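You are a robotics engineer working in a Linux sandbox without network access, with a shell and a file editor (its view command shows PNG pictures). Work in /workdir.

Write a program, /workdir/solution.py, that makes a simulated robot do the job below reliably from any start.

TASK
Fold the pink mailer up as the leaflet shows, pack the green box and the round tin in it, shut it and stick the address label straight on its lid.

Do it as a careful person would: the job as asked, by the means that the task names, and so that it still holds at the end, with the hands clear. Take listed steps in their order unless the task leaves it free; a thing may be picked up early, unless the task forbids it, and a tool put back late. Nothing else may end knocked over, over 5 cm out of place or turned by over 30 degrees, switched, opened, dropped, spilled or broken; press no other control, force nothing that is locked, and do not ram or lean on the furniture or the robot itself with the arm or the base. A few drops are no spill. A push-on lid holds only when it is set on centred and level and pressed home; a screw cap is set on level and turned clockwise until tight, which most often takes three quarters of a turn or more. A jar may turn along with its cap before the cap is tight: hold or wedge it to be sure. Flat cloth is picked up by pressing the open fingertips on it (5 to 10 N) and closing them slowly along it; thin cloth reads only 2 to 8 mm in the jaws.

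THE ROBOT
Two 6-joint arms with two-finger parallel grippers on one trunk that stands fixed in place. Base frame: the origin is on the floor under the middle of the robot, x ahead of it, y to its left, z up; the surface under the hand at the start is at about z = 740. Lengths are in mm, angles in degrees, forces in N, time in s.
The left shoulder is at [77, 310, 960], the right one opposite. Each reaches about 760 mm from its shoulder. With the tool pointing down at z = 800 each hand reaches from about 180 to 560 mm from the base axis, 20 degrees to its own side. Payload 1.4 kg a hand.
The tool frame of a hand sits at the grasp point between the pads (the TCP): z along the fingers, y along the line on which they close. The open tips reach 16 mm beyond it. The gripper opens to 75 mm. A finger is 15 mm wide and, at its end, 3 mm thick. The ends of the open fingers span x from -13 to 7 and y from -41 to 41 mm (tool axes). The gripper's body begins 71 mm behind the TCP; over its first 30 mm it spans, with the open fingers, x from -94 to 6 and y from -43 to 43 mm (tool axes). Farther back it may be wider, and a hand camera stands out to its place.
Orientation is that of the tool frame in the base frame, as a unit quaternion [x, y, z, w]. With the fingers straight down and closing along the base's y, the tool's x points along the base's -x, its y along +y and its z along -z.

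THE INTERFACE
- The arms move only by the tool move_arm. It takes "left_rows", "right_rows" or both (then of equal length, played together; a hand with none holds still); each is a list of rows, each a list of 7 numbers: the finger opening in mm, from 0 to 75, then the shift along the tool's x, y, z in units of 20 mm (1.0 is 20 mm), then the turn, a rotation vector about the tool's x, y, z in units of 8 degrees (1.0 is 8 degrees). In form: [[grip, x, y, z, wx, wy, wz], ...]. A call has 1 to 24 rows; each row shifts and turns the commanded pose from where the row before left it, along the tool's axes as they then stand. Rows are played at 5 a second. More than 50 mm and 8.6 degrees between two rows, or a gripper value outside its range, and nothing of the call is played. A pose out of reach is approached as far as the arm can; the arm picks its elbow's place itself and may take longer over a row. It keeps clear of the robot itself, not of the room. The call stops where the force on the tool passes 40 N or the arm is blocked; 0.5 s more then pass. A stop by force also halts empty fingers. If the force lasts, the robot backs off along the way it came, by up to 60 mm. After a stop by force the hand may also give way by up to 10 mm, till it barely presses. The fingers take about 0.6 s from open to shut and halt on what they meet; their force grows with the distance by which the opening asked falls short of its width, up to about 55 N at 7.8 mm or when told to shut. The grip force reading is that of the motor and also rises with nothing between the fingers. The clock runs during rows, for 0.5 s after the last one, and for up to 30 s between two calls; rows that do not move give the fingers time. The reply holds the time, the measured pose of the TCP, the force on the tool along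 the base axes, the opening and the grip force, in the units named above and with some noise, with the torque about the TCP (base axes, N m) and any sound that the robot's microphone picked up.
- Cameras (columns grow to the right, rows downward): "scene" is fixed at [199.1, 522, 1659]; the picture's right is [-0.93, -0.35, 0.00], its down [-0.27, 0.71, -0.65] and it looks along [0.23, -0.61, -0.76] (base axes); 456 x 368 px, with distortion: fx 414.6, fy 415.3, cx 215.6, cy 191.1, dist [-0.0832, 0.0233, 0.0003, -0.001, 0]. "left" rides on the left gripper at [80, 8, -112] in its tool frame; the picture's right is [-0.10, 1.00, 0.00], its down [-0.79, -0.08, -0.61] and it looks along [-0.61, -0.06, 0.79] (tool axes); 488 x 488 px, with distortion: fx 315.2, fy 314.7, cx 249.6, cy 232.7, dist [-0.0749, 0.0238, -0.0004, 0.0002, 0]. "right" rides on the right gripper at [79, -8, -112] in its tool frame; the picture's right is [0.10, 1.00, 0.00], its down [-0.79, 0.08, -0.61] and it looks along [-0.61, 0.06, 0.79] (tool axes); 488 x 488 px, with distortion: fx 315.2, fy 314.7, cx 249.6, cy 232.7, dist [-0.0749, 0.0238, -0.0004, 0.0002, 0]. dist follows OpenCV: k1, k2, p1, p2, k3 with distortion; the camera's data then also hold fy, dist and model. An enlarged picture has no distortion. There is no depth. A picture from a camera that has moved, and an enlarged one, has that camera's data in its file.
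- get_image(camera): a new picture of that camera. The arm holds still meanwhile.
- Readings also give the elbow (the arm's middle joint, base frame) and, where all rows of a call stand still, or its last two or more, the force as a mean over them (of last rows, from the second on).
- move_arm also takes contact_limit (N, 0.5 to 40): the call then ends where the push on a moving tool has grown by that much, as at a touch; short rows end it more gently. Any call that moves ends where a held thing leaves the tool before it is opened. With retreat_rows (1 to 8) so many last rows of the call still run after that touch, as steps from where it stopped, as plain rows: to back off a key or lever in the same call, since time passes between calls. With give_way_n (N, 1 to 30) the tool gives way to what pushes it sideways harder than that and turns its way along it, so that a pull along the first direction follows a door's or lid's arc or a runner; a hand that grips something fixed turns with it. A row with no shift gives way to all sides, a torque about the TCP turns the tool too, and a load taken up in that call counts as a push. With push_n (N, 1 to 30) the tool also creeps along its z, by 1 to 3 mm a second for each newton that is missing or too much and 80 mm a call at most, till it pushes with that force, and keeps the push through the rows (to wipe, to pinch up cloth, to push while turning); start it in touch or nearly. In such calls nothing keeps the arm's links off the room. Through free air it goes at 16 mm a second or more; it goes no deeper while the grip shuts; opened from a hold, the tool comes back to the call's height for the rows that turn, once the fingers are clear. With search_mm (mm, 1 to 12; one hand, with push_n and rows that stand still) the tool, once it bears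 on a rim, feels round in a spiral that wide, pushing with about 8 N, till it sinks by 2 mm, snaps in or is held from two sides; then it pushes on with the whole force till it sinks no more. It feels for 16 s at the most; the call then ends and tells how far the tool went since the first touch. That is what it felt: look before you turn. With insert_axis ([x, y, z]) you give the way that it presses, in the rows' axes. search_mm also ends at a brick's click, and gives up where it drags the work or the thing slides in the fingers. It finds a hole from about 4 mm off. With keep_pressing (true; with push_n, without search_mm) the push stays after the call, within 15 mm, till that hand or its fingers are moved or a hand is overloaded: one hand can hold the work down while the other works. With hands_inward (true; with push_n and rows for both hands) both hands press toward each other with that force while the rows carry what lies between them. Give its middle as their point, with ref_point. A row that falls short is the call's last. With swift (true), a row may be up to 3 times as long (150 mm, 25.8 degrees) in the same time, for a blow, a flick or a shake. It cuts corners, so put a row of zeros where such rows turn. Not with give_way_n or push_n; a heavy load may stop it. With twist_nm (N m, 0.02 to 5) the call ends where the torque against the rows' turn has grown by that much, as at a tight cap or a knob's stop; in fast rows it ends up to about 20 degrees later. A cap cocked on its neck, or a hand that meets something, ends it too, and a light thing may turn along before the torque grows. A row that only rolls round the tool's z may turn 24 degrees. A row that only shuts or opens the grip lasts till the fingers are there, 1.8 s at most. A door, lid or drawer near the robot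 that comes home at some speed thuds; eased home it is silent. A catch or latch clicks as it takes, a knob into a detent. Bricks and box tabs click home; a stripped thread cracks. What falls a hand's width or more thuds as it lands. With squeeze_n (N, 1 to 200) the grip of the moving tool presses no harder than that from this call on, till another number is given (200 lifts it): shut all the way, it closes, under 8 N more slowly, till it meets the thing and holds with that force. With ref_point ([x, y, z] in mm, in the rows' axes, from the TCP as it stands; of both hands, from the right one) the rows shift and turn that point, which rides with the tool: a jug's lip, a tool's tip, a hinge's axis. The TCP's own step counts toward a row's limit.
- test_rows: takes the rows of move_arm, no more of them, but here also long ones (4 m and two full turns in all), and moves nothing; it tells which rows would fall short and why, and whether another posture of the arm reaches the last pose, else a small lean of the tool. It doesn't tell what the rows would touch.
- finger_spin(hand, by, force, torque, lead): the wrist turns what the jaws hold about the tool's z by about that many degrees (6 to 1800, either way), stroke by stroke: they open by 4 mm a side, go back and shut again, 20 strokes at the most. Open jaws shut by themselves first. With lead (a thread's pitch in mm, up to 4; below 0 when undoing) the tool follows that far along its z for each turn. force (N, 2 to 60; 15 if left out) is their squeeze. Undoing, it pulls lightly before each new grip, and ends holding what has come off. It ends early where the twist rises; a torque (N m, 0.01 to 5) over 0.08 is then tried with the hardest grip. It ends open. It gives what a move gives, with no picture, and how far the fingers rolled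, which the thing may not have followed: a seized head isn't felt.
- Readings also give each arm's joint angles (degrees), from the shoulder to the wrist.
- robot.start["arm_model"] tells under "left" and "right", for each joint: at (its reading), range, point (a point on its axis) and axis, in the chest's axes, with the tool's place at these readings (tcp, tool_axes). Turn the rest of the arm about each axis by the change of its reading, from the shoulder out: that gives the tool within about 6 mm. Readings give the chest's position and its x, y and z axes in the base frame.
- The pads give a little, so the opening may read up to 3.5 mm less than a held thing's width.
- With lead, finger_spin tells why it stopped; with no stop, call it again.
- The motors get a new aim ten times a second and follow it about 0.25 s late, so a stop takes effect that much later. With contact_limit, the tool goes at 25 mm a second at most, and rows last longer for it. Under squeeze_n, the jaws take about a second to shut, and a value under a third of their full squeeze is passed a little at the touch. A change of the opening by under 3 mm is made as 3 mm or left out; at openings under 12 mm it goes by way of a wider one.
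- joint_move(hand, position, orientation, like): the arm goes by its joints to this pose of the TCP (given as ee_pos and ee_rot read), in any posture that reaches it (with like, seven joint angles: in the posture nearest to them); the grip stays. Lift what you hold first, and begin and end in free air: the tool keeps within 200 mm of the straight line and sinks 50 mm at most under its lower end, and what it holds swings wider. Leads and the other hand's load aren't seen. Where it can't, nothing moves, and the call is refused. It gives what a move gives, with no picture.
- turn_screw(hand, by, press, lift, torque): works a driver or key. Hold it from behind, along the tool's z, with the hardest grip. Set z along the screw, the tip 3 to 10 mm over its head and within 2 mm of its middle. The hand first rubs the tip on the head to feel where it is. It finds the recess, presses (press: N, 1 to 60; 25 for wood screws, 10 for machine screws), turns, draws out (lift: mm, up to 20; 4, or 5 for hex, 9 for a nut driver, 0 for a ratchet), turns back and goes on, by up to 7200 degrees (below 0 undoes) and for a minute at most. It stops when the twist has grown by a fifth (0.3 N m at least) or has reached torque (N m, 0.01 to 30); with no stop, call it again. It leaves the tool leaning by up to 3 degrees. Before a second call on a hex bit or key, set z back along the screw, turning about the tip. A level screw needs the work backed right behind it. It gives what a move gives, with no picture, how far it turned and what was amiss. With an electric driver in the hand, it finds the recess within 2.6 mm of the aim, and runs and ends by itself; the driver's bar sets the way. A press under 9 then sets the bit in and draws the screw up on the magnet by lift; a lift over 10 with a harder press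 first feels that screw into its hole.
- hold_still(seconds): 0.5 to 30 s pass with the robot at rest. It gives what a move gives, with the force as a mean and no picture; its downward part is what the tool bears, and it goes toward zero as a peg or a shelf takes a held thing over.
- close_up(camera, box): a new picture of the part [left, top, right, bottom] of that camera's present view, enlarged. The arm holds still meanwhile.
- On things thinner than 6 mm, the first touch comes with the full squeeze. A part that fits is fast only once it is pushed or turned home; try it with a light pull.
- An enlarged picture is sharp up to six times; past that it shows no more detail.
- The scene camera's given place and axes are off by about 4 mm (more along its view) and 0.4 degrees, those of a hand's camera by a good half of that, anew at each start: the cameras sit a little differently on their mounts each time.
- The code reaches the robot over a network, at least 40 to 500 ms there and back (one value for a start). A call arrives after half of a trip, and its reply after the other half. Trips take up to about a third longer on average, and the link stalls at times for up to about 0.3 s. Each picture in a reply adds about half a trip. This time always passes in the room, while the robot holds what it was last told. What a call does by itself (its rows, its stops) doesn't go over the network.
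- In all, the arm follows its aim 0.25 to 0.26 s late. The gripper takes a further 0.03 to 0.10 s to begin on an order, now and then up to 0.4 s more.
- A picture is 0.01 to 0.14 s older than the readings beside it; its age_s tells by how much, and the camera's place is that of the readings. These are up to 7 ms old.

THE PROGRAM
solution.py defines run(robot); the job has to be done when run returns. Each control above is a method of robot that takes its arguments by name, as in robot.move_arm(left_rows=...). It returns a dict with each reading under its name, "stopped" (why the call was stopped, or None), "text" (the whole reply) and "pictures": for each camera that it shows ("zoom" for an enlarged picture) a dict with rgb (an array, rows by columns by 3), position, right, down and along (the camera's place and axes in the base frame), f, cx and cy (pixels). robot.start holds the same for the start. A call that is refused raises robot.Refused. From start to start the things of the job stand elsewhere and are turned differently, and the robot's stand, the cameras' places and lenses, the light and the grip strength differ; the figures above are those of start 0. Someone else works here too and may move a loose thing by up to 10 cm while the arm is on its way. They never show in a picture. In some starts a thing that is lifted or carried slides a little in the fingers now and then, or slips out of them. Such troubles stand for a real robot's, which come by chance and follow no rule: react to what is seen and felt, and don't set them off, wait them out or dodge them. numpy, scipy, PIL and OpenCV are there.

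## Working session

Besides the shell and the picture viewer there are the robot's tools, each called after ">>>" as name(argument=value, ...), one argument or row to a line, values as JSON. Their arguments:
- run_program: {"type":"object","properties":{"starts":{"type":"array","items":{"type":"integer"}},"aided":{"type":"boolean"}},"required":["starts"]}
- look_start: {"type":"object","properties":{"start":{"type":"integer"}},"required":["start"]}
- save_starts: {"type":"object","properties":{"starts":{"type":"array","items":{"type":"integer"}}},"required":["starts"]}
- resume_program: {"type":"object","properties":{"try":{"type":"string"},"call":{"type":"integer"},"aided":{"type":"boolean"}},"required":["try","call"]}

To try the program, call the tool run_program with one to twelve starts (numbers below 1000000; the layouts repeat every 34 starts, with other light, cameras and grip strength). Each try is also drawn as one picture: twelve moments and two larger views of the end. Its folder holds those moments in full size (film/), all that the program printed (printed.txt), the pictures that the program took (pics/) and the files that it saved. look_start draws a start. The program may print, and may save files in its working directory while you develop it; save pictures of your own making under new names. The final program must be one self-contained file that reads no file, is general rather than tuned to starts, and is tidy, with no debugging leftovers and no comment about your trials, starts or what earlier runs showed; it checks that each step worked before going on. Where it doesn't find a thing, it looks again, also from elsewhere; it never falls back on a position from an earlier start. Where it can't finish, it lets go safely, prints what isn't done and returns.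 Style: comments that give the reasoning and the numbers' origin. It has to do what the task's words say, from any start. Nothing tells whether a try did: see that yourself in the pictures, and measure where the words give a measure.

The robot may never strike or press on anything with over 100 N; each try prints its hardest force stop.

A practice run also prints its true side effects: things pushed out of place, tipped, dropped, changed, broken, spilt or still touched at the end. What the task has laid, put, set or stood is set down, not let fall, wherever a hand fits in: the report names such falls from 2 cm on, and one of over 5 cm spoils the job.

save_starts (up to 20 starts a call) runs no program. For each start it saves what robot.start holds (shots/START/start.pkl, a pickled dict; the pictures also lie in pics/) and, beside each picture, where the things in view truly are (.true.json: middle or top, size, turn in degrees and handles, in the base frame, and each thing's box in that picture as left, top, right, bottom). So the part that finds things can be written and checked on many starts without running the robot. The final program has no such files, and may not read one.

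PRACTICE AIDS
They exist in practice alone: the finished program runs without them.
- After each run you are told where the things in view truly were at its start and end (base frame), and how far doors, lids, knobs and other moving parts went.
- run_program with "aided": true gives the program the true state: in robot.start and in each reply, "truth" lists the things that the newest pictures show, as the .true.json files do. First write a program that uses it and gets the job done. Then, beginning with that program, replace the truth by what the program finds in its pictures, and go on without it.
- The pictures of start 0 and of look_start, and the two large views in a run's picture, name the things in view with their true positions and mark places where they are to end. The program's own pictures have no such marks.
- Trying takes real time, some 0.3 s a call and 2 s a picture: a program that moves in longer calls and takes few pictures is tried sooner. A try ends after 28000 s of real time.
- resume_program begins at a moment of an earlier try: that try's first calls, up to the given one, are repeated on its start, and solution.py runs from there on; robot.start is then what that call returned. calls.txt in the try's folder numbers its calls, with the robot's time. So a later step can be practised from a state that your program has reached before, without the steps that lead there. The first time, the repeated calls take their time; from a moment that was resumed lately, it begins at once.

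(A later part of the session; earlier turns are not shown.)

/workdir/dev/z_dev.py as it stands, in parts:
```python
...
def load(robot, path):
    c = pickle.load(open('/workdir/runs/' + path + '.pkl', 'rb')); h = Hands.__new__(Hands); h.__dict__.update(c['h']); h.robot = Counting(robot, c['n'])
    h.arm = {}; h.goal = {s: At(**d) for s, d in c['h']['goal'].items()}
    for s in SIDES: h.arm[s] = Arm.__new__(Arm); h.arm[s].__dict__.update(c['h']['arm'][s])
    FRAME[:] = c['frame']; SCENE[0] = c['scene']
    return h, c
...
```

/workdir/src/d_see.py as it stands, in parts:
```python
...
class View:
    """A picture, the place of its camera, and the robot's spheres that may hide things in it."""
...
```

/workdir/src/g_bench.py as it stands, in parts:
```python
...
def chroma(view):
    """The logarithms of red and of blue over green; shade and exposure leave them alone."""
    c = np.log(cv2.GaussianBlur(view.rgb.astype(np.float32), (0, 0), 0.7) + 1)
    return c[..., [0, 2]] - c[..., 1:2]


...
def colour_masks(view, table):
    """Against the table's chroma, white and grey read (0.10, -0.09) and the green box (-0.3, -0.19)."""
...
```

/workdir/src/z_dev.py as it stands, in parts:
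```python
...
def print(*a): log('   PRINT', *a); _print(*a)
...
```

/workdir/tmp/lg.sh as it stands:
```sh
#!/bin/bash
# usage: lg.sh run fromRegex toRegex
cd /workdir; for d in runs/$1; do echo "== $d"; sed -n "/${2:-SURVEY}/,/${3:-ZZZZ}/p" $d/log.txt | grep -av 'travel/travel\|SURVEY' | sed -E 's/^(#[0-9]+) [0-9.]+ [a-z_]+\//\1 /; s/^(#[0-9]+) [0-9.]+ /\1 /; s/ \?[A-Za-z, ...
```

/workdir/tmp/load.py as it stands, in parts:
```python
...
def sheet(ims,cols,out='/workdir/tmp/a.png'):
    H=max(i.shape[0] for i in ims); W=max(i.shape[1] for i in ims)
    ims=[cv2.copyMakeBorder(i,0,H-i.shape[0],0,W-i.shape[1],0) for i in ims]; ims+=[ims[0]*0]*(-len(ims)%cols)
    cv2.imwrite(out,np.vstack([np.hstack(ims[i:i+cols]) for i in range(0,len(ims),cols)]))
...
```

```bash
cd /workdir; W=175 tmp/lg.sh '105*291' 'ck3' 'ZZZ' | grep -v 'PLAN' | head -64
```

```text
== runs/105_start291
#181 ===== ck3 @179 folding ears in
#182 let_go R8 at [-59.1 -94.1 112 ] d [-0.2 2.2 0.2] r [0.9 -0.1 -0.1] F [4.3 3.1 -1.8] w 35.6 
#186 LOOK l sup 0.85 err [5 -3 4] {F: -16, Lfe: -87, Lw: -11, Rfe: -16, Rbe: 21, Ro: 6, Rw: 51} moved [1 0 0] true [390.6 23 -10.6] tilt 0 F=85 Lfe=97 Lbe=90 Lw=14 Rfe=-4 | 1.
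#188 FIND green box [404 281.7 749 ] -2.4 0.78 true [403.1 279.9 176.4 749 ]
 SLIDE green box [404 281.7 756 ] [136 43.3 0 ] [3.7 0 -9.3]
#190 slide L2 at [-22.8 259.9 26.5] d [-1.7 -1 0.5] r [-0.1 0.1 -0.1] F [-0.8 -0.1 0.9] w 21.6 
#191 slide L4 at [-23.6 261.8 19.8] d [-2.5 0.8 3.8] r [-0.1 0.3 0.1] F [-0.6 0 10.9] w 21.6 
#192 slide L11 at [106 315.2 18.6] d [-10.5 -7.3 2.6] r [-0.5 2.2 0 ] F [-6.7 -2.3 10 ] w 21.6 
#193 slide L4 at [107.5 311.7 66.7] d [1.5 -3.5 -1.9] r [-0.2 -0.4 0 ] F [-3.2 1.3 -2.4] w 21.6 
#195 FIND green box [538.8 319.1 749 ] -2.7 0.66 true [538.4 317.6 176.4 749 ]
#197 hold_front L4 at [-76 47.4 33.9] d [-7.7 2.4 -0.6] r [0.2 1.1 -0.2] F [-4.1 2.6 3.4] w 29.9 
#198 hold_front L7 at [-72.4 58.9 20 ] d [-17.1 13.9 -17.3] r [4.3 3.3 0.7] F [-1.4 -0.4 0.5] w 0.0 
 PRINT folding ears in: the front wall is not in the jaws
#199 let_go L8 at [-57.9 100 109.5] d [-0.6 1.4 -2.3] r [0.9 0.6 -0.1] F [-0.4 -0.6 -2.2] w 36.0 
#202 LOOK l sup 0.93 err [1 2 1] {Rbe: 21, Rw: 45} moved [17 -7 -11] true [412.5 12.8 -17.6] tilt 0 F=85 Lfe=97 Lbe=90 Lw=14 Rfe=-4 | 2.3s
#204 hold_front L4 at [-67.7 45.1 36.4] d [-8.7 0.1 -0.6] r [-0.1 1.1 -0.4] F [-0.2 0.8 1.3] w 29.5 
#205 hold_front L5 at [-61.9 47 36.2] d [-6.7 2 -1.2] r [0.8 1.1 -0.3] F [-2 0.1 5.5] w 2.5 g 58 
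#206 shift L2 at [-61 46.7 38.2] d [-5.7 1.7 -1.2] r [0.5 1 -0.3] F [-1.5 -0.9 -2 ] w 2.5 g 59 
#207 shift L13 at [-57.3 48.9 40.6] d [-2 3.9 1.2] r [0.4 0.5 -0.5] F [1.8 -0.1 -0.5] w 2.5 g 59 
#208 carry L2 at [-61.3 52 35.9] d [-6 7 -1.5] r [1.1 1.2 -0.2] F [-0.3 -0.9 9.3] w 2.5 g 59 
#211 LOOK r sup 0.86 err [1 0 1] {} moved [-8 0 -1] true [350.1 183.4 9.4] tilt 0 F=89 B=67 lid=-1 Lfe=97 Lbe=90 Lw=14 Rfe=-4 | 1.3s
#213 sweep R2 at [77.3 -152 34.7] d [0.7 4.6 0.7] r [0.2 -0.2 0.1] F [-5.8 -2 2.7] w 0.0 
#214 sweep R3 at [78.1 -117.4 17 ] d [3.9 4.4 5 ] r [0.3 -0.4 -0.4] F [-4.1 -1.6 1.7] w 0.0 
#215 sweep R11 at [51.4 -53.9 26 ] d [13.8 -0.7 7 ] r [-0.4 -2.5 -1.3] F [-9.6 -4.8 3.1] w 0.0 
#217 sweep R13 at [27.8 -164.6 99.2] d [-0.7 2.2 1.4] r [0.4 0 -0.2] F [3.9 1.3 -1.5] w 0.0 
#220 LOOK r sup 0.85 err [1 1 0] {} moved [2 8 2] true [353.2 191.4 12.4] tilt 0 F=90 B=65 Lfe=97 Lbe=90 Lw=14 Rfe=-4 Rbe=83 | 0.4s
#222 sweep R2 at [-82.1 -149.6 38 ] d [2.2 3.6 1.7] r [0.1 -0.3 0.1] F [0.1 -0.2 2.1] w 0.0 
#223 sweep R3 at [-75.6 -115.6 18.6] d [1.4 3.5 4 ] r [0.1 -0.3 0.2] F [-4.3 -5.4 3 ] w 0.0 
#224 sweep R11 at [-32.3 -55.5 22.2] d [-7.1 4.6 5.8] r [0.6 1.3 0.9] F [3.9 1 -0.1] w 0.0 
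#226 sweep R12 at [-23.9 -165.8 92.5] d [-1.1 1.1 1 ] r [0.3 0.2 0.2] F [0.2 1 -0.8] w 0.0 
#229 LOOK r sup 0.86 err [-2 2 1] {} moved [-1 -2 -1] true [353.2 190.4 11.4] tilt 0 F=90 B=65 Lfe=97 Lbe=90 Lw=13 Rfe=88 Rbe=83 | 1.9s
#229 ===== ck4 @227 bending flap
#233 LOOK r sup 0.86 err [-2 3 0] {} moved [2 -3 -1] true [353.2 189.4 11.4] tilt 0 F=89 B=65 Lfe=97 Lbe=90 Lw=13 Rfe=88 Rbe=83 | 0.5s
#235 bend_side R3 at [-25.6 -205.2 30.9] d [0.4 3.6 -0.9] r [0.7 0 -0.4] F [-5 0 3.2] w 56.2 
#236 bend_side L2 at [-51.4 41.4 71 ] d [-2.2 4.8 0.6] r [0.5 1.2 -0.2] F [4.9 0.7 -2.5] w 2.5 g 59 
#237 bend_side R4 at [-16.2 -174.9 26.6] d [9.8 -4.1 -1.2] r [-1.1 -0.1 -2 ] F [-1.8 -3.5 1.2] w 56.2 
#238 bend_side L6 at [-55.1 45.9 35.7] d [-6 9.3 -1.6] r [1.7 1.5 0.5] F [0.8 3.9 10.7] w 2.5 g 59 
#239 bend_side R8 at [-16.5 -113.6 69.9] d [9.5 5.4 11.5] r [1.3 -1.9 -0.5] F [-1.5 -2.8 -0.3] w 40.3 
#240 bend_side R1 at [-18.1 -128.2 54.1] d [9.9 4.3 8.5] r [0.7 -1.6 -0.7] F [-0.3 -0.4 0.8] w 14.4 
#241 grasp R4 at [-20.9 -130.1 51.1] d [7.1 2.4 5.5] r [0.3 -1.1 -0.8] F [-2 -1.9 -0.7] w 2.5 g 29 
#242 bend_side R15 at [-23.5 -87.8 67.3] d [4.5 0.5 3.4] r [-0.1 -0.5 -0.1] F [-3.8 -7.7 -3 ] w 2.5 g 30 
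#243 bend_side R8 at [-49.4 -143.2 125.3] d [3 -1.9 5.8] r [-0.1 -1 -0.2] F [3.9 3.4 0 ] w 30.2 
#246 LOOK r sup 0.85 err [-1 2 1] {} moved [0 -6 -1] true [351.2 186.4 10.4] tilt 0 F=89 B=66 Lfe=97 Lbe=90 Lw=13 Rfe=88 Rbe=83 | 0.6s
#246 ===== ck5 @244 rolling wall
#248 shift L2 at [-59.5 49.5 39.8] d [-4.3 4.5 0.5] r [0.4 1 -0.3] F [3.9 -0.7 -3.4] w 2.5 g 59 
#249 shift L3 at [-60.9 49.5 39.6] d [-5.6 4.5 0.3] r [0.4 0.8 -0.3] F [0.7 -0.3 -1.6] w 2.5 g 59 
#250 carry L2 at [-62.3 52.5 36 ] d [-7.1 7.5 -1.3] r [1.4 1.2 -0.5] F [1.2 -1.2 9.4] w 2.5 g 59 
#251 let_go L8 at [-58.8 102.2 111.3] d [-1.5 3.7 -0.5] r [0.2 1.1 -0.6] F [-0.3 -0.5 -1.4] w 35.6 
#254 LOOK l sup 0.90 err [-1 1 0] {Ri: -5} moved [-9 0 -1] true [333.3 199.6 10.4] tilt 0 tuck=1 Lfe=97 Lbe=90 Lw=13 Rfe=88 Rbe=83 Ro=42 Rt=21 | 1.5s
#256 hold_lid L4 at [107.6 62.2 114.4] d [-3.7 0.2 3.6] r [0 0.5 -0.3] F [4.3 1.7 0.7] w 60.1 
#257 hold_lid L3 at [70.7 62.2 122.1] d [-3.8 0.2 2.5] r [0.2 0.5 -0.1] F [2.2 -0.3 -0.6] w 2.2 g 59 
#258 roll_side L3 at [47.4 66.6 120.9] d [-2.5 4.6 -0.5] r [0.5 0.3 -0.3] F [5.2 0.5 5.2] w 2.2 g 59 
#261 LOOK r sup 0.85 err [1 1 1] {} moved [-7 -1 -1] true [325.3 199.6 9.4] tilt 0 F=85 B=89 lid=3 tuck=1 Lfe=97 Lbe=90 Lw=5 | 1.8s
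#263 roll_side R15 at [-18.3 -68.2 70.4] d [1.7 2.6 6.2] r [0.7 -0.1 0 ] F [-2.6 -6.1 1.4] w 47.2 
#264 roll_side R9 at [-13.6 -71.2 38.1] d [6.4 2.8 24.1] r [0.1 -1.3 0.5] F [-0.8 -0.1 5.2] w 32.0 
#265 roll_side R5 at [-17.7 -71.1 107.9] d [2.3 -1.8 5.4] r [-0.3 -0.6 0 ] F [1.1 1.3 -3.3] w 44.3 
#266 let_go L9 at [51.7 119 194.3] d [-1 1.7 1.4] r [-0.2 0.6 -0.2] F [-4.3 -2.3 -1.3] w 36.0 
#269 LOOK r sup 0.78 err [1 2 1] {Ri: 58} moved [-3 3 0] true [323.3 203.7 10.4] tilt 0 B=81 lid=1 tuck=1 Lfe=97 Lbe=90 Lw=11 Ri=15 | 1.7s
#272 hold_front L4 at [-68.8 47.4 40.4] d [-9.8 2.4 3.4] r [-0.4 1.3 -0.3] F [0 1.8 4.9] w 30.2 
#273 hold_front L5 at [-62 48.9 40.9] d [-6.7 3.9 3.5] r [-0.1 0.8 -0.2] F [-1 -2.8 1.6] w 2.5 g 59 
#274 shift L2 at [-61 48 44.9] d [-5.7 3 5.5] r [-0.4 0.5 -0.4] F [-3.4 -1.5 1.7] w 2.5 g 59 
#275 shift L3 at [-60.4 48.3 43.7] d [-5.1 3.3 4.4] r [-0.4 0.7 -0.6] F [-0.1 -0.2 -0.3] w 2.5 g 59 
#276 carry L2 at [-61.8 49.8 40.6] d [-6.5 4.8 3.2] r [0.1 0.7 -0.4] F [0.3 0.1 8.5] w 2.5 g 59 
```

```bash
cd /workdir; for d in runs/105*; do echo "== $d"; grep -a -A1 'out of reach' $d/log.txt | grep -av '^--' | sed -E 's/hand out of reach, approached as far as the arm can//; s/^(#[0-9]+) [0-9.]+ /\1 /; s/ +/ /g' | cut -c1-170 | head -24; done
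```

```text
== runs/105_start274
 ! left : row 10 (row 10: the arm would meet the robot's body; short by 17.0 mm and 0.0 degrees)
#256 travel/travel L10 at [-56.4 213. 86.3] d [-0.8 -1. 16.9] r [-0.3 -0.1 0. ] F [0.3 0.7 0.2] w 44.1 
 ! left : row 1 (row 1: the arm would meet the robot's body; short by 14.0 mm and 0.0 degrees)
 ! left : row 1 (row 1: the arm would meet the robot's body; short by 15.0 mm and 0.0 degrees)
 ! left : row 1 (row 1: the arm would meet the robot's body; short by 14.0 mm and 0.0 degrees)
 ! left : row 1 (row 1: the arm would meet the robot's body; short by 16.0 mm and 0.0 degrees)
 ! left : row 1 (row 1: the arm would meet the robot's body; short by 15.0 mm and 0.0 degrees)
 ! left : row 1 (row 1: the arm would meet the robot's body; short by 13.0 mm and 0.0 degrees)
#262 _run_code/bend_side L6 at [-56.8 212.7 86.1] d [-28.8 69.5 55. ] r [-0.4 0. -0. ] F [-0.3 0.4 0.5] w 35.0 
 ! left : row 6 (row 6: the arm would meet the robot's body; short by 14.0 mm and 0.0 degrees)
#279 _run_code/bend_side L6 at [-77.9 217.3 84.7] d [-49.9 73.9 53.8] r [-0.9 4.8 -0.9] F [1.9 2.9 1.6] w 37.1 
== runs/105_start277
== runs/105_start281
== runs/105_start282
== runs/105_start287
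== runs/105_start291
 ! left : row 8 (row 8: the arm would meet the robot's body; short by 11.0 mm and 0.0 degrees)
#22 travel/travel L8 at [-118.9 57.3 198.6] d [0.9 7.7 5.7] r [0.1 0.3 0. ] F [1.2 0.5 0.7] 
 ! right : row 4 (row 4: the arm would meet the robot's body; short by 5.0 mm and 1.0 degrees)
 ! right : row 1 (row 1: the arm would meet the robot's body; short by 6.0 mm and 1.0 degrees)
 ! right : row 1 (row 1: the arm would meet the robot's body; short by 8.0 mm and 1.0 degrees)
#62 lay_out/hold_base R6 at [ -1.7 -54. 1.9] d [-3.7 -4. -2.8] r [-0.6 0.6 0. ] F [2. 0.1 4.7] w 50.0 
== runs/105_start299
== runs/105_start302
== runs/105_start303
== runs/105_start305
 ! right : row 1 (row 1: the arm can't take that pose from this posture; short by 0.0 mm and 3.0 degrees)
#107 _run_code/raise_back R6 at [ 78. -135.6 146. ] d [-2.9 6.4 2.7] r [-1.8 1.5 -1.1] F [ 3.2 0.1 -0.1] w 49.6 
```

```bash
cd /workdir; W=165 tmp/lg.sh '105*282' 'ck1' 'ZZZ' | head -48; W=165 tmp/lg.sh '105*305' 'ck1' 'ZZZ' | head -18
```

```text
== runs/105_start282
#100 ===== ck1 @98 raising the front wall
 PLAN [420.5 -48.3 30.1] -> [434 24 -21] cost 11 () 0.9s
 PLAN [420.5 -48.3 30.1] -> [386 -29.5 32 ] cost 9 () 0.9s
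#103 hold_lid L4 at [90 60.3 118.4] d [-0.8 -1.7 0.5] r [-0.1 0 -0.1] F [-2.1 3 1 ] w 59.8 
#104 hold_lid L3 at [52.7 62.2 121 ] d [-1.3 0.2 -0.4] r [0 0.5 -0.2] F [1.7 -1.6 -1 ] w 2.1 g 58 
#105 raise_front L2 at [70 62.5 133.1] d [-0.7 0.5 -2.1] r [0.3 -0.2 0.2] F [-2.6 1.1 -0.8] w 1.9 g 58 
#106 raise_front L4 at [97 62.9 153.8] d [1.6 0.9 -0.3] r [0.1 -0.6 0.3] F [-0.8 -0.6 -1.6] w 1.9 g 58 
#107 >> [385.2 -24.7 32 ] tilt 1 B=71 tuck=1 Lw=5
#109 raise_front R7 at [-51.9 -34.8 32.2] d [2 0.2 -1 ] r [0.1 -0.1 0 ] F [-2.1 -1.3 1.1] 
#110 raise_front L5 at [95.6 62.9 113.4] d [0.2 0.9 -0.6] r [0.1 -0.2 0.2] F [-1.5 0.7 -0.2] w 49.9 
#111 >> [385.2 -24.7 32 ] tilt 13 F=1 B=78 tuck=1 Lw=6
#112 let_go L7 at [110.8 117.9 183.3] d [1.8 -0.7 1.6] r [-0.1 -0.6 -0.2] F [-1.5 0.2 -3.5] w 49.9 
#114 hold_base L3 at [23.8 55.7 20.7] d [1.8 -2.3 3.4] r [-0.5 -0.4 -0.1] F [-0.7 2 1.7] w 37.0 
 ! stopped in row 11 (left hand): the arm was blocked (hand on something outside); the commanded pose is now the measured one
#115 hold_base L11 at [31.8 39.4 19.3] d [9.8 -18.6 16.1] r [-4.9 -1.5 0.9] F [-0.4 0.3 -0.6] w 37.0 stopped in row 11 (left hand): the arm was blocked (hand on some
 PRINT raising the front wall: stopped in row 11 (left hand): the arm was blocked (hand on something outside); the commanded pose is now the measured one
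#116 let_go L7 at [25.9 106.2 83.2] d [-3.6 8.4 -5.8] r [3.5 0.7 0 ] F [0.7 -3.6 -3.9] w 37.0 
#117 let_go R7 at [-114.4 -62.9 97.7] d [0.1 -0.7 -1.2] r [-0.2 -0.3 -0.3] F [1.9 1.7 -2.8] 
#123 LOOK l sup 0.93 err [1 0 0] {} moved [0 -5 1] true [392.2 -30.7 33 ] tilt 0 tuck=1 Lw=6 | 0.2s
 PLAN [393 -30.4 32.8] -> [438 -12 -27] cost 78 () 1.1s
 PLAN [393 -30.4 32.8] -> [393 -30.4 32.8] cost 11 () 0.0s
#125 hold_lid L4 at [93.6 62.1 119.6] d [0.2 0.1 2.4] r [-0.7 0 -0.1] F [-2.9 4.4 -0.2] w 60.0 
#126 hold_lid L3 at [56.5 63.8 121.9] d [0.2 1.8 0.6] r [-0.1 0.2 0.2] F [1.4 -0.9 0.8] w 2.1 g 58 
#127 raise_front L2 at [71.2 63.7 134.8] d [0.5 1.7 -0.5] r [0.4 -0.2 0.1] F [-3.9 4.3 -1.1] w 2.1 g 58 
#128 raise_front L4 at [98.6 61.7 151.1] d [1.1 -0.3 -2.2] r [0.3 -0.6 0 ] F [-2.5 1.3 -0.8] w 2.1 g 57 
#129 >> [394.2 -29.7 32 ] tilt 2 B=71 tuck=1 Lw=4
#131 raise_front R7 at [-53.4 -35.8 33.2] d [0.5 -0.8 0 ] r [0 0.4 0.1] F [-3.4 0.1 1.2] 
#132 raise_front L5 at [97.8 62.9 111.8] d [0.4 0.9 -1.4] r [0 -0.5 0 ] F [0.2 0.3 0.3] w 50.6 
#133 >> [394.2 -28.7 32 ] tilt 13 F=1 B=78 tuck=1 Lw=6
#134 let_go L7 at [112.3 117.9 181.3] d [0.4 -0.6 0.7] r [-0.3 -0.7 -0.2] F [1.7 -0.6 -3.4] w 50.6 
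#136 hold_base L3 at [24.4 54 21.2] d [2.4 -4 4 ] r [-0.9 -0.2 0.1] F [-0.9 2.5 2.6] w 39.5 
#137 hold_base L11 at [22.8 57.4 4.5] d [0.8 -0.6 1.3] r [-0.5 0 0.4] F [0.1 0.7 19.6] w 39.4 
#138 >> [405.2 -32.7 36 ] tilt 0 F=12 B=68 Lw=6
#139 raise_front R22 at [9.7 -33.8 32 ] d [16.4 1.2 3.2] r [1 -3.8 0.1] F [-6.3 0.6 5.6] w 35.4 
#140 >> [412.2 -29.7 40 ] tilt 0 F=135 B=67 Lw=6
#141 raise_front R5 at [13.9 -34.3 28.1] d [20.6 0.7 -0.7] r [0.3 -4.9 0.4] F [-3.3 0.6 9.9] w 35.5 
#143 >> [412.2 -29.7 40 ] tilt 0 F=144 B=67 Lfe=-22 Lw=6 Rfe=-22
#144 raise_front R16 at [-50.3 -37 90.5] d [0.7 -2 -0.7] r [-0.2 -0.2 0.1] F [-0.4 0.6 -1.8] w 44.5 
#145 let_go L15 at [21 112 76.3] d [-1 0.5 -1.4] r [0.2 -0.3 -0.1] F [2.3 -4.6 -3.4] w 39.5 
#148 LOOK r sup 0.91 err [0 1 1] {tuck: 6} moved [13 -3 7] true [412.2 -29.7 40 ] tilt 0 F=86 B=66 tuck=1 Lfe=-9 Lw=6 | 0.5s
#148 ===== ck2 @146 folding the left ears in
 PLAN [412.2 -29.1 40.7] -> [408 -29.5 -20 ] cost 112 () 1.1s
 PLAN [412.2 -29.1 40.7] -> [414 -8 3] cost 5 ('green box', 'tin') 0.8s
#151 FIND green box [341.7 228.2 749 ] -71.5 0.59 true [341.2 226.3 108 749 ]
 SLIDE green box [341.7 228.2 756 ] [-76.7 21.8 0 ] [0.3 -0.8 -10 ]
#153 slide L2 at [111.9 244.1 24.7] d [-2.5 3 -1.3] r [0.5 0.4 -0.1] F [0.5 -0.3 1.3] w 22.2 
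#154 slide L4 at [113.1 243.1 20.5] d [-1.3 2.1 4.5] r [0.4 0.4 0.3] F [-2.6 3.6 11.7] w 22.1 
== runs/105_start305
#111 ===== ck1 @109 raising the front wall
 PLAN [377.7 70.2 1.7] -> [422 65.5 -21 ] cost 7 () 1.0s
 PLAN [377.7 70.2 1.7] -> [394 124.5 22 ] cost 12 () 1.0s
#114 hold_lid R4 at [93.3 -65.6 121.8] d [2.9 -3.6 3.8] r [-0.7 -0.3 -0.3] F [-3.9 -1.8 -0.3] w 60.0 
#115 hold_lid R3 at [54.2 -63.3 123.9] d [-0.1 -1.3 2.5] r [-0.8 0.4 -0.1] F [2.6 0.1 -0.6] w 2.3 g 56 
#116 raise_front R2 at [71 -63.7 135.7] d [0.3 -1.7 0.4] r [-1.3 0 -0.3] F [-8.6 -2 -1.2] w 2.3 g 55 
#117 raise_front R5 at [98.8 -63.8 156.7] d [4.2 -1.8 3.3] r [-0.9 -1.4 -0.3] F [0.5 0.5 -1.5] w 2.3 g 55 
#118 >> [427.4 65.6 -21.1] tilt 0 B=71 tuck=1
#120 raise_front L7 at [-52.3 34.2 32.6] d [1.6 -0.8 -0.6] r [0.1 -0.2 0 ] F [-4 0.5 1.7] 
#121 raise_front R5 at [96.1 -66.9 115.5] d [1.5 -4.9 1.1] r [-1.2 -0.7 -0.5] F [0.8 0.4 1 ] w 49.6 
#122 >> [425.4 63.6 -22.1] tilt 12 F=1 B=79 tuck=1 Rw=6
#123 let_go R7 at [108.4 -119.7 187.6] d [1.1 -1.1 5.2] r [-1 -0.9 -0.1] F [-2.6 0.2 -2.1] w 49.6 
#125 hold_base R3 at [23.1 -67 17.9] d [1.1 -9 0.7] r [-2 0 -0.1] F [-2.9 -5.9 2.8] w 37.6 
 ! stopped in row 11 (right hand): the arm was blocked (hand on something outside); the commanded pose is now the measured one
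#126 hold_base R11 at [29.6 -57.8 13 ] d [7.6 0.2 9.7] r [1.7 -0.8 -1.5] F [1.2 1.1 -1.1] w 37.6 stopped in row 11 (right hand): the arm was blocked (hand on somethi
 PRINT raising the front wall: stopped in row 11 (right hand): the arm was blocked (hand on something outside); the commanded pose is now the measured one
#127 let_go L7 at [-110.3 62.6 103.4] d [-1.3 0.4 -0.9] r [0 0.1 -0.4] F [2.2 0.5 -4.5] 
```

```bash
cd /workdir; W=165 tmp/lg.sh '105*302' 'ck0' 'ZZZ' | grep -a 'FIND\|SLIDE\|slide\|PRINT\|CHOSE\|travel\|===\|LOOK' | head -40; grep -a SURVEY runs/105*302/log.txt | cut -c1-400; ls runs/105*302/pics | tail -50 | tr '\n' ' '; cat src/g_bench.py | sed -n 1,75p
```

```text
#57 ===== ck0 @56 raising the back wall
#60 LOOK r sup 0.93 err [0 1 0] {} moved [0 0 0] true [343.3 -116.9 14.5] tilt 0 | 0.4s
 CHOSE 0 left [426 9.5 14.8] cost 37 rim -3
#87 LOOK r sup 0.88 err [-1 0 1] {} moved [5 -10 -2] true [431.3 -0.6 12.5] tilt 3 B=56 lid=9 tuck=-1 Lw=3 | 0.3s
#100 LOOK l sup 0.93 err [-1 1 0] {} moved [1 -2 0] true [431.3 -2.6 13.5] tilt 0 B=77 tuck=-1 Lw=7 | 0.4s
#100 ===== ck1 @98 raising the front wall
 PRINT raising the front wall: the tin is nowhere to be seen
#120 LOOK l sup 0.95 err [-2 2 0] {} moved [1 -1 0] true [431.3 -2.6 13.5] tilt 0 tuck=-1 Lw=7 | 0.3s
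 PRINT raising the front wall: the tin is nowhere to be seen
#139 LOOK l sup 0.95 err [-2 2 0] {} moved [2 -2 0] true [431.3 -2.6 13.5] tilt 0 tuck=-1 Lw=7 | 0.3s
 PRINT raising the front wall: the tin is nowhere to be seen
#158 LOOK l sup 0.96 err [-2 2 0] {} moved [2 -2 0] true [431.3 -2.6 13.5] tilt 0 tuck=-1 Lw=7 | 0.4s
===== FAILED raising the front wall
 PRINT FAILED raising the front wall
SURVEY [ 343.3 -116.9   14.5] gauge (array([ 350., -115.,   15.]), array([ 343.3, -116.9,   14.5])) edge 170.0 {'green box': (array([271.3, 172.9, 749. ]), -81), 'tin': (array([405.9, 126.7, 748.5]), 90), 'label': (array([ 463. , -291.3,  815.3]), -28), 'feeder': (array([ 501. , -311.5,  777.3]), -28)}
137_left.json 137_left.png 139_left.json 139_left.png 141_left.json 141_left.png 143_left.json 143_left.png 144_scene.json 144_scene.png 146_left.json 146_left.png 148_left.json 148_left.png 151_left.json 151_left.png 153_left.json 153_left.png 155_left.json 155_left.png 157_left.json 157_left.png 159_left.json 159_left.png 162_left.json 162_left.png 164_left.json 164_left.png 165_scene.json 165_scene.png 167_left.json 167_left.png 169_left.json 169_left.png 171_left.json 171_left.png 174_left.json 174_left.png 176_left.json 176_left.png 178_left.json 178_left.png 180_left.json 180_left.png 182_left.json 182_left.png 185_left.json 185_left.png 186_scene.json 186_scene.png 

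# ---------------------------------------------------------------------------- the bench

def chroma(view):
    """The logarithms of red and of blue over green; shade and exposure leave them alone."""
    c = np.log(cv2.GaussianBlur(view.rgb.astype(np.float32), (0, 0), 0.7) + 1)
    return c[..., [0, 2]] - c[..., 1:2]


def table_colour(views):
    """The table's chroma in one camera, taken from a band round the flat blank."""
    bands = []
    for view in views:
        away = cv2.distanceTransform((~view.pink).astype(np.uint8), cv2.DIST_L2, 3)
        bands.append(chroma(view)[(away > 6) & (away < 14) & ~view.dark & (view.rgb.max(-1) < 250)])
    return np.median(np.vstack(bands), 0)


def colour_masks(view, table):
    """Against the table's chroma, white and grey read (0.10, -0.09) and the green box (-0.3, -0.19)."""
    red, blue = np.moveaxis(chroma(view) - table, -1, 0)
    light = cv2.GaussianBlur(view.rgb[..., 1], (0, 0), 0.7).astype(float)
    bare = (np.hypot(red, blue) < 0.065) & (light > 85)
    level = np.median(light[bare]) if bare.sum() > 2000 else 1.05 * np.median(light[view.pink | (light > 120)])
    pale = (red - blue > 0.085) & (red > 0) & (red < 0.25)
    # Blur gives the dark box's outermost pixel the colour of its brighter surroundings.
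    green = cv2.dilate(((red + blue < -0.2) & (blue < -0.03) & (light > 12)).astype(np.uint8), np.ones((3, 3)))
    return {"bare": bare & (light > 0.6 * level), "dark": light < 0.7 * level, "green box": green,
            "tin": pale & (light > 0.55 * level), "label": pale & (light > min(1.02 * level, 235))}


BOX_CORNERS = grid([-0.5, 0.5], [-0.5, 0.5], [-0.5, 0.5])
ROUND = np.c_[cosd(np.arange(0, 360, 15)), sind(np.arange(0, 360, 15))]
# Each thing's size, the height of its middle over the table, and the corners of what shows of it
# (the tin's side mirrors the table, so only its lid counts).
THINGS = {"green box": (vec(106, 41, 18), 9, BOX_CORNERS),
          "tin": (vec(44, 44, 17), 8.5, np.c_[ROUND / 2, np.full(len(ROUND), 0.5)]),
          "label": (vec(80, 60, 0.3), 75.3, BOX_CORNERS)}


def spot(view, masks, name, floor=TABLE):
    """The patch of the thing's colour whose outline fits its shape best, as a Block; None if none fits
    to 2 mm. Outlines are compared by how far they reach in each of 24 directions."""
    size, height, corners = THINGS[name]
    mask = cv2.morphologyEx(masks[name].astype(np.uint8), cv2.MORPH_OPEN, cv2.getStructuringElement(cv2.MORPH_ELLIPSE, (5, 5)))
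    found = []
    for patch in cv2.findContours(mask, cv2.RETR_LIST, cv2.CHAIN_APPROX_NONE)[0]:
        pixels = patch[:, 0].astype(float)
        if len(pixels) < 40 or not view.within(pixels).all():
            continue
        middle, sides, yaw = cv2.minAreaRect(view.onto(pixels, floor + height + size[2] / 2)[:, :2].astype(np.float32))
        if not 0.75 < max(sides) / size[0] < 1.8 or not 0.75 < min(sides) / size[1] < 1.8:
            continue
        reach, scale = (pixels @ ROUND.T).max(0) + 0.5, norm(view.eye - [*middle, floor]) / view.focal[0]

        def misses(x):
            return scale * ((view.project(corners * size @ rz(x[2]).T + [*x[:2], floor + height]) @ ROUND.T).max(0) - reach)

        best = least_squares(misses, [*middle, yaw + 90 * (sides[0] < sides[1])], loss="soft_l1")
        block = Block((*best.x[:2], floor + height), wrap(best.x[2], 180), size)
        block.misfit, block.range = np.sqrt(np.mean(best.fun ** 2)), scale * view.focal[0]
        # Other white cards do not lie on a dark feeder.
        beside = view.project(block.centre + grid([10, 30, 50], [-42, 42], [0]) @ rz(block.yaw).T)
        if block.misfit < 2 and (name != "label" or pick(masks["dark"], beside).mean() > 0.6):
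            found.append(block)
    return min(found, key=lambda block: block.misfit, default=None)


class Bench:
    """What stands round the mailer: heights over a grid of the table, and a few known blocks."""

    CELL, CORNER, SHAPE = 10.0, vec(60, -700, TABLE), (85, 141, 40)
    CELLS = CORNER + CELL * grid(range(SHAPE[0]), range(SHAPE[1]), [0])
```

```bash
cd /workdir; python3 - <<'E'
exec(open('tmp/load.py').read())
import glob
ims=[cv2.imread(f) for f in sorted(glob.glob('runs/105_start302/pics/*_left.png')) if 100<int(f.split('/')[-1][:3])<143]
print([f[-12:] for f in sorted(glob.glob('runs/105_start302/pics/*_left.png')) if 100<int(f.split('/')[-1][:3])<143])
ims=[cv2.resize(i,(400,400)) for i in ims[:12]]
while len(ims)%4: ims.append(0*ims[0])
cv2.imwrite('tmp/a.png',np.vstack([np.hstack(ims[k:k+4]) for k in range(0,len(ims),4)]))
import pickle
for r,n in (('282',115),('282',137),('305',126)):
    for L in pickle.load(open(f'runs/105_start{r}/lags.pkl','rb')):
        if L[-1]==n: print(r,n,L[1]-L[2], L[4])
E
grep -n "def lead" -A14 src/a_core.py
```

```text
['121_left.png', '125_left.png', '128_left.png', '130_left.png', '132_left.png', '134_left.png', '137_left.png', '139_left.png', '141_left.png']
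282 115 [ 0.34  5.5   3.38 17.28  2.9  -0.77] 22.0
282 137 [ 0.09  5.13  2.82 13.4   2.79 -0.31] 22.0
305 126 [ 0.72  7.16  2.32 13.29  4.03 -0.97] 22.0
189:    def lead(self, q, push, twist=(0, 0, 0)):
190-        """The joints are springs: for a force at the fingertips the command must run ahead this far.
191-        The robot takes a hand that is 25 degrees behind its command for blocked, so 21 is the limit."""
192-        p, R, P, A = self.chain(q)
193-        torque = apply(cross(A, (p + TIP * R[..., 2])[..., None, :] - P), push) + apply(A, twist)
194-        lead = np.degrees(torque / 1000 / self.STIFFNESS)
195-        return lead * 21 / np.maximum(norm(apply(inverse(A), lead)), 21)[..., None]
196-
197-    def allowed(self, q):
198-        """The nearest joint angles that the arm can take."""
199-        return q.clip(np.maximum(self.range[:, 0] + 0.5, [-360, -360, self.bend + 6, -360, -360, -360]), self.range[:, 1] - 0.5)
200-
201-    def nearest(self, q, tip):
202-        """Where a joint would pass its stop, the fingertips keep their place and give up their bearing."""
203-        for _ in range(4):
```

View /workdir/tmp/a.png

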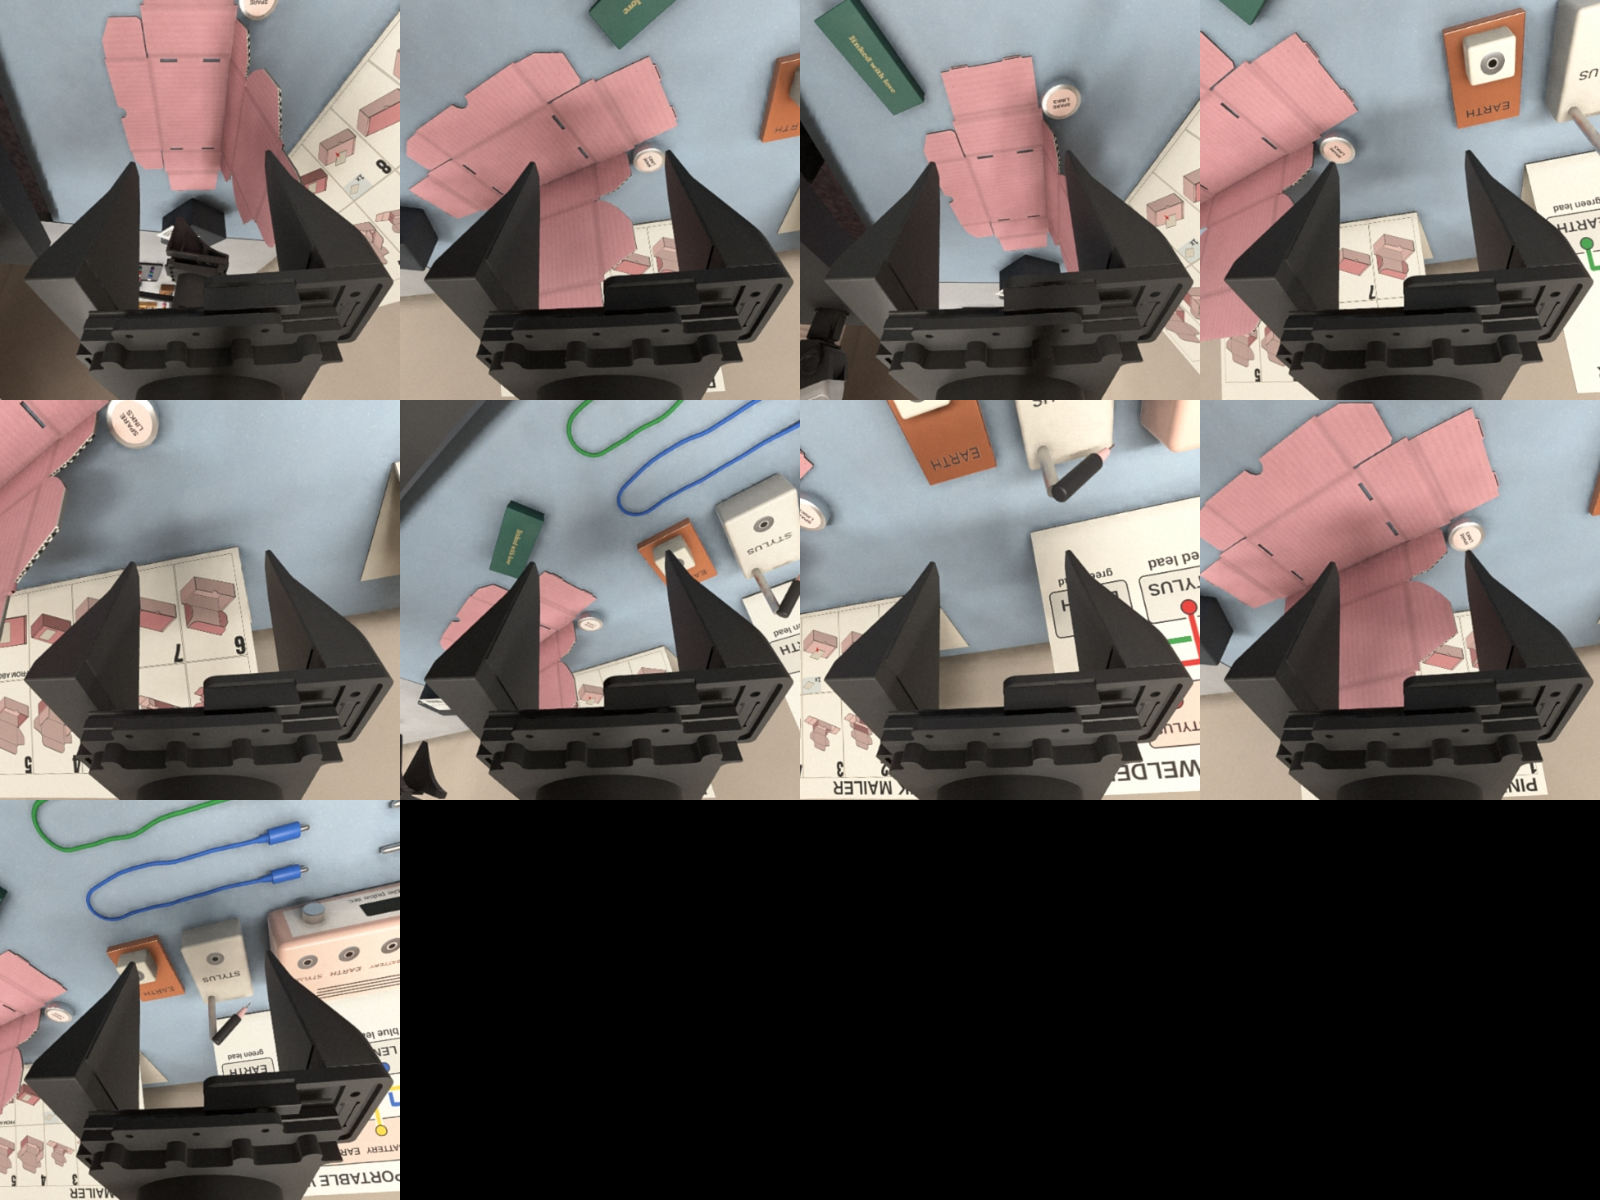

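```bash
cd /workdir; cat tmp/load.py | head -40; sed -n 1,50p src/d_see.py; sed -n 75,119p src/g_bench.py
```

```text
import glob,pickle,time,json,sys
for _f in sorted(glob.glob('/workdir/src/[a-y]_*.py')): exec(compile(open(_f).read(),_f,'exec'))
np.set_printoptions(precision=2,suppress=True,linewidth=220)
def truth0(n):
    T={}
    for cc in ['scene','left','right']:
        for t in json.load(open(f'/workdir/shots/{n%34}/pics/000_{cc}.true.json'))['things']: T[t['name']]=t
    return T
def draw(view,m,size=None):
    im=view.rgb[...,::-1].copy(); S=2; im=cv2.resize(im,None,fx=S,fy=S,interpolation=cv2.INTER_CUBIC)
    for p in view.contour()[0]: 
        x,y=np.round((p+.5)*S-.5).astype(int)
        if 0<=y<im.shape[0] and 0<=x<im.shape[1]: im[y,x]=(0,255,255)
    if m is not None:
        P,W,_=m.edges(view.eye); k=view.sees(P)
        for p,kk in zip(view.project(P),k): cv2.circle(im,np.round((p+.5)*S-.5).astype(int).tolist(),2,(0,160,0) if kk else (255,0,0),-1)
    return im if size is None else cv2.resize(im,(size,size*im.shape[0]//im.shape[1]),interpolation=cv2.INTER_AREA)
def sheet(ims,cols,out='/workdir/tmp/a.png'):
    H=max(i.shape[0] for i in ims); W=max(i.shape[1] for i in ims)
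    ims=[cv2.copyMakeBorder(i,0,H-i.shape[0],0,W-i.shape[1],0) for i in ims]; ims+=[ims[0]*0]*(-len(ims)%cols)
    cv2.imwrite(out,np.vstack([np.hstack(ims[i:i+cols]) for i in range(0,len(ims),cols)]))
def label(im,t): cv2.putText(im,str(t),(4,18),0,.6,(0,0,0),4); cv2.putText(im,str(t),(4,18),0,.6,(0,255,255),1); return im
def unslim(d):
    if d['rgb'].ndim<3: d=dict(d,rgb=cv2.imdecode(d['rgb'],1))
    v=View(dict(rgb=d['rgb'],position=d['eye'],right=d['R'][:,0],down=d['R'][:,1],along=d['R'][:,2],f=d['focal'][0],fy=d['focal'][1],cx=d['middle'][0],cy=d['middle'][1],dist=d['dist']),d['robot'])
    for k in ('side','joints','mount'):
        if k in d: setattr(v,k,d[k])
    return v
def dataset(r):
    D=pickle.load(open(f'/workdir/runs/{r}/data.pkl','rb')); n=int(r.split('start')[1]); T=truth0(n); t=T['pink mailer']
    a=vec(*t['centre'][:2],t['yaw']+90); b=D['place']; G={}
    for k,v in T.items():
        if "centre" not in v: continue
        G[k]=vec(*(rz(b[2]-a[2])[:2,:2]@(vec(*v['centre'][:2])-a[:2])+b[:2]),v['centre'][2],v.get('yaw',0)+b[2]-a[2])
    return D,Mailer((0,0,TABLE),np.eye(3)).placed(*b),G


# ---------------------------------------------------------------------------- seeing

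def sample(image, pixels, outside=0.0):
    return map_coordinates(image, np.moveaxis(pixels[..., ::-1], -1, 0), order=1, cval=outside)


def pick(mask, pixels):
    """The mask's values at the nearest pixels; 0 outside the picture."""
    k = (pixels + 1.5).clip(0, np.array(mask.shape[::-1]) + 1).astype(int)
    return np.pad(mask, 1)[k[..., 1], k[..., 0]]


class View:
    """A picture, the place of its camera, and the robot's spheres that may hide things in it."""

    def __init__(self, picture, robot):
        self.rgb = np.asarray(picture["rgb"])
        self.eye = np.array(picture["position"], float)
        self.R = Rotation.from_matrix(np.array([picture[k] for k in ("right", "down", "along")]).T).as_matrix()
        self.focal = vec(picture["f"], picture.get("fy", picture["f"]))
        self.middle = vec(picture["cx"], picture["cy"])
        self.dist = np.array(picture.get("dist", np.zeros(5)), float)
        self.robot = robot
        # Red plus blue over green tells the board from the table, the wall and white paper
        # in any light: it reads 0.19 to 0.35 of red plus green on the board and under 0.06 on those.
        # In an overexposed picture red cannot pass 255, which leaves less of the difference.
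        r, g, b = cv2.split(cv2.GaussianBlur(self.rgb.astype(np.float32), (0, 0), 0.7))
        self.tint = r + b - 2 * g
        room = 0.62 * np.maximum(255 - g, 9)
        self.pink = (self.tint > np.minimum(0.115 * (r + g), room)) & (r - g > np.minimum(18, room)) & (b > 0.8 * g)
        # The gripper, the stand and the feeder are nearly black, and may hide the board's edge.
        dark = cv2.erode(((np.maximum(r, g) < 85) & ~self.pink).astype(np.uint8), np.ones((5, 5)))
        self.dark = cv2.dilate(dark, np.ones((13, 13))) > 0
        # What a pixel says for the mailer being there: 1 if it is pink, 0 if the robot may be in the way.
        hidden = self.dark.astype(np.uint8)
        for pixel, depth, radius in zip(self.project(robot[:, :3]), (robot[:, :3] - self.eye) @ self.R[:, 2], robot[:, 3]):
            if depth > 25:
                cv2.circle(hidden, pixel.astype(int).tolist(), int(self.focal[0] * (radius + 4) / depth), 1, -1)
        self.votes = np.where(self.pink, 1, hidden.astype(np.int8) - 1).astype(np.int8)
        self.border = self.tree = None

    def project(self, points):
        d = (points - self.eye) @ self.R
        xy = (d[..., :2] / np.maximum(d[..., 2:], 1e-3)).clip(-1.5, 1.5)
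        k1, k2, p1, p2, _ = self.dist
        r2 = (xy ** 2).sum(-1, keepdims=True)
        xy = xy * (1 + k1 * r2 + k2 * r2 ** 2 + 2 * (xy @ [p2, p1])[..., None]) + r2 * [p2, p1]
        return xy * self.focal + self.middle

    def __init__(self, heights, edge=0.0):
        self.heights, self.edge, self.blocks = heights.reshape(self.SHAPE[:2]), edge, {}
        solid = self.CELL * np.arange(self.SHAPE[2]) < self.heights[..., None]
        self.field = self.CELL * (distance_transform_edt(~solid) - distance_transform_edt(solid).clip(1) + 0.5)

    def gap(self, spheres, skip=()):
        cells = np.moveaxis((spheres[..., :3] - self.CORNER) / self.CELL, -1, 0)
        gap = (map_coordinates(self.field, cells, order=1, mode="nearest") - spheres[..., 3]).min(-1)
        return np.min([gap] + [block.gap(spheres) for name, block in self.blocks.items() if name not in skip], 0)

    def note(self, name, block):
        self.blocks[name] = block
        if name == "label":  # it sticks out 25 mm from the top of its feeder
            self.blocks["feeder"] = Block(block.at(43, 0, -38), block.yaw, (118, 120, 75))


def survey(views, masks, blank, things):
    """The bench as these views show it: there is free air along every ray that ends on bare table."""
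    levels = np.arange(0, 101, 10)
    voxels = Bench.CELLS[:, None] + np.outer(levels, UP)
    flat = np.c_[Bench.CELLS, np.zeros(len(Bench.CELLS))][:, None]
    free, under = np.zeros(voxels.shape[:2], bool), blank.gap(flat) < 8
    for view, mask in zip(views, masks):
        # Opening the mask drops small blue patches, as on the leaflet; closing it drops the thin leads.
        bare = cv2.morphologyEx(mask["bare"].astype(np.uint8), cv2.MORPH_OPEN, np.ones((9, 9))) > 0
        free |= pick(bare, view.project(voxels)) & (norm(voxels - view.eye) < 3 * (view.eye[2] - voxels[..., 2]))
    clear = free[:, 0] | under
    for name, block in things.items():  # these have blocks of their own
        block = Block(block.at(43, 0, -75), block.yaw, (150, 150, 9)) if name == "label" else block
        clear |= block.gap(flat) < 25
    clear = clear.reshape(Bench.SHAPE[:2])
    x = Bench.CELLS[:, 0].reshape(clear.shape)
    edge = np.percentile(x[free[:, 0].reshape(clear.shape).argmax(0), 0][50:95], 20)
    clear |= x < edge + 40
    heights = np.where(free.any(1), levels[free.argmax(1)], 110).reshape(clear.shape)
    # What hides the table's far side is taken for an easel that leans back at 65 degrees.
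    seen_to = np.maximum.accumulate(np.where(clear, x, 0), 0)
    easel = np.where(seen_to > edge + 100, 20 + 2.2 * (x - np.maximum(seen_to, 450)), 0)
    heights = np.where(heights > 100, np.maximum(110, easel), heights)
    # The stand's plate may hide the table's near part; it reaches at least as far as the blank does.
    bench = Bench(np.where(clear, 0, heights), min(edge, blank.points("rim")[:, 0].min()))
    for name, block in things.items():
        bench.note(name, block)
    return bench
```

```bash
cd /workdir; cat > tmp/tin1.py <<'E'
exec(open('tmp/load.py').read())
def viewof(f):
    j=json.load(open(f[:-4]+'.json')); j['rgb']=cv2.imread(f)[...,::-1]; return View(j,np.zeros((0,4)))
out=[]
class U(pickle.Unpickler):
    def persistent_load(s,k): return None if not isinstance(k,str) or k=='robot' else globals().get(k,Job)
    def find_class(s,m,n):
        try: return super().find_class(m,n)
        except Exception: return globals()[n]
j,_=U(open('runs/105_start302/ck1.pkl','rb')).load()
print(j.table)
for n in (125,128,130):
    v=viewof(f'runs/105_start302/pics/{n}_left.png'); m=colour_masks(v,j.table['left'])
    c=chroma(v)-j.table['left']; p={125:(305,195),128:(320,123),130:(168,183)}[n]
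    sl=np.s_[p[1]-35:p[1]+35,p[0]-35:p[0]+35]
    g=v.rgb[...,1]
    ims=[v.rgb[sl][...,::-1],np.dstack([m['tin'][sl]*255]*3),np.dstack([v.pink[sl]*255]*3),np.dstack([(c[sl][...,0]*500).clip(0,255)]*3),np.dstack([(128+c[sl][...,1]*500).clip(0,255)]*3),np.dstack([g[sl]]*3)]
    out+=[cv2.resize(i.astype(np.uint8),(240,240),interpolation=0) for i in ims]
    print(n,'tin',c[p[1]-8,p[0]],c[p[1]+8,p[0]],v.rgb[p[1]-8,p[0]],v.rgb[p[1]+8,p[0]],'pink',np.median(c[v.pink],0),np.median(v.rgb[v.pink],0),'table',np.median(v.rgb[m['bare']],0))
sheet(out,6)
E
python3 tmp/tin1.py
```

```text
{'left': array([-0.07,  0.04], dtype=float32), 'right': array([-0.07,  0.04], dtype=float32)}
125 tin [ 0.16 -0.12] [ 0.15 -0.12] [245 221 205] [211 195 181] pink [ 0.42 -0.05] [187. 132. 130.] table [161. 173. 181.]
128 tin [ 0.25 -0.14] [ 0.24 -0.14] [228 190 173] [210 177 160] pink [ 0.41 -0.05] [209. 148. 146.] table [156. 167. 174.]
130 tin [ 0.24 -0.14] [ 0.24 -0.14] [234 196 178] [176 147 133] pink [ 0.41 -0.05] [211. 149. 148.] table [165. 176. 184.]
```

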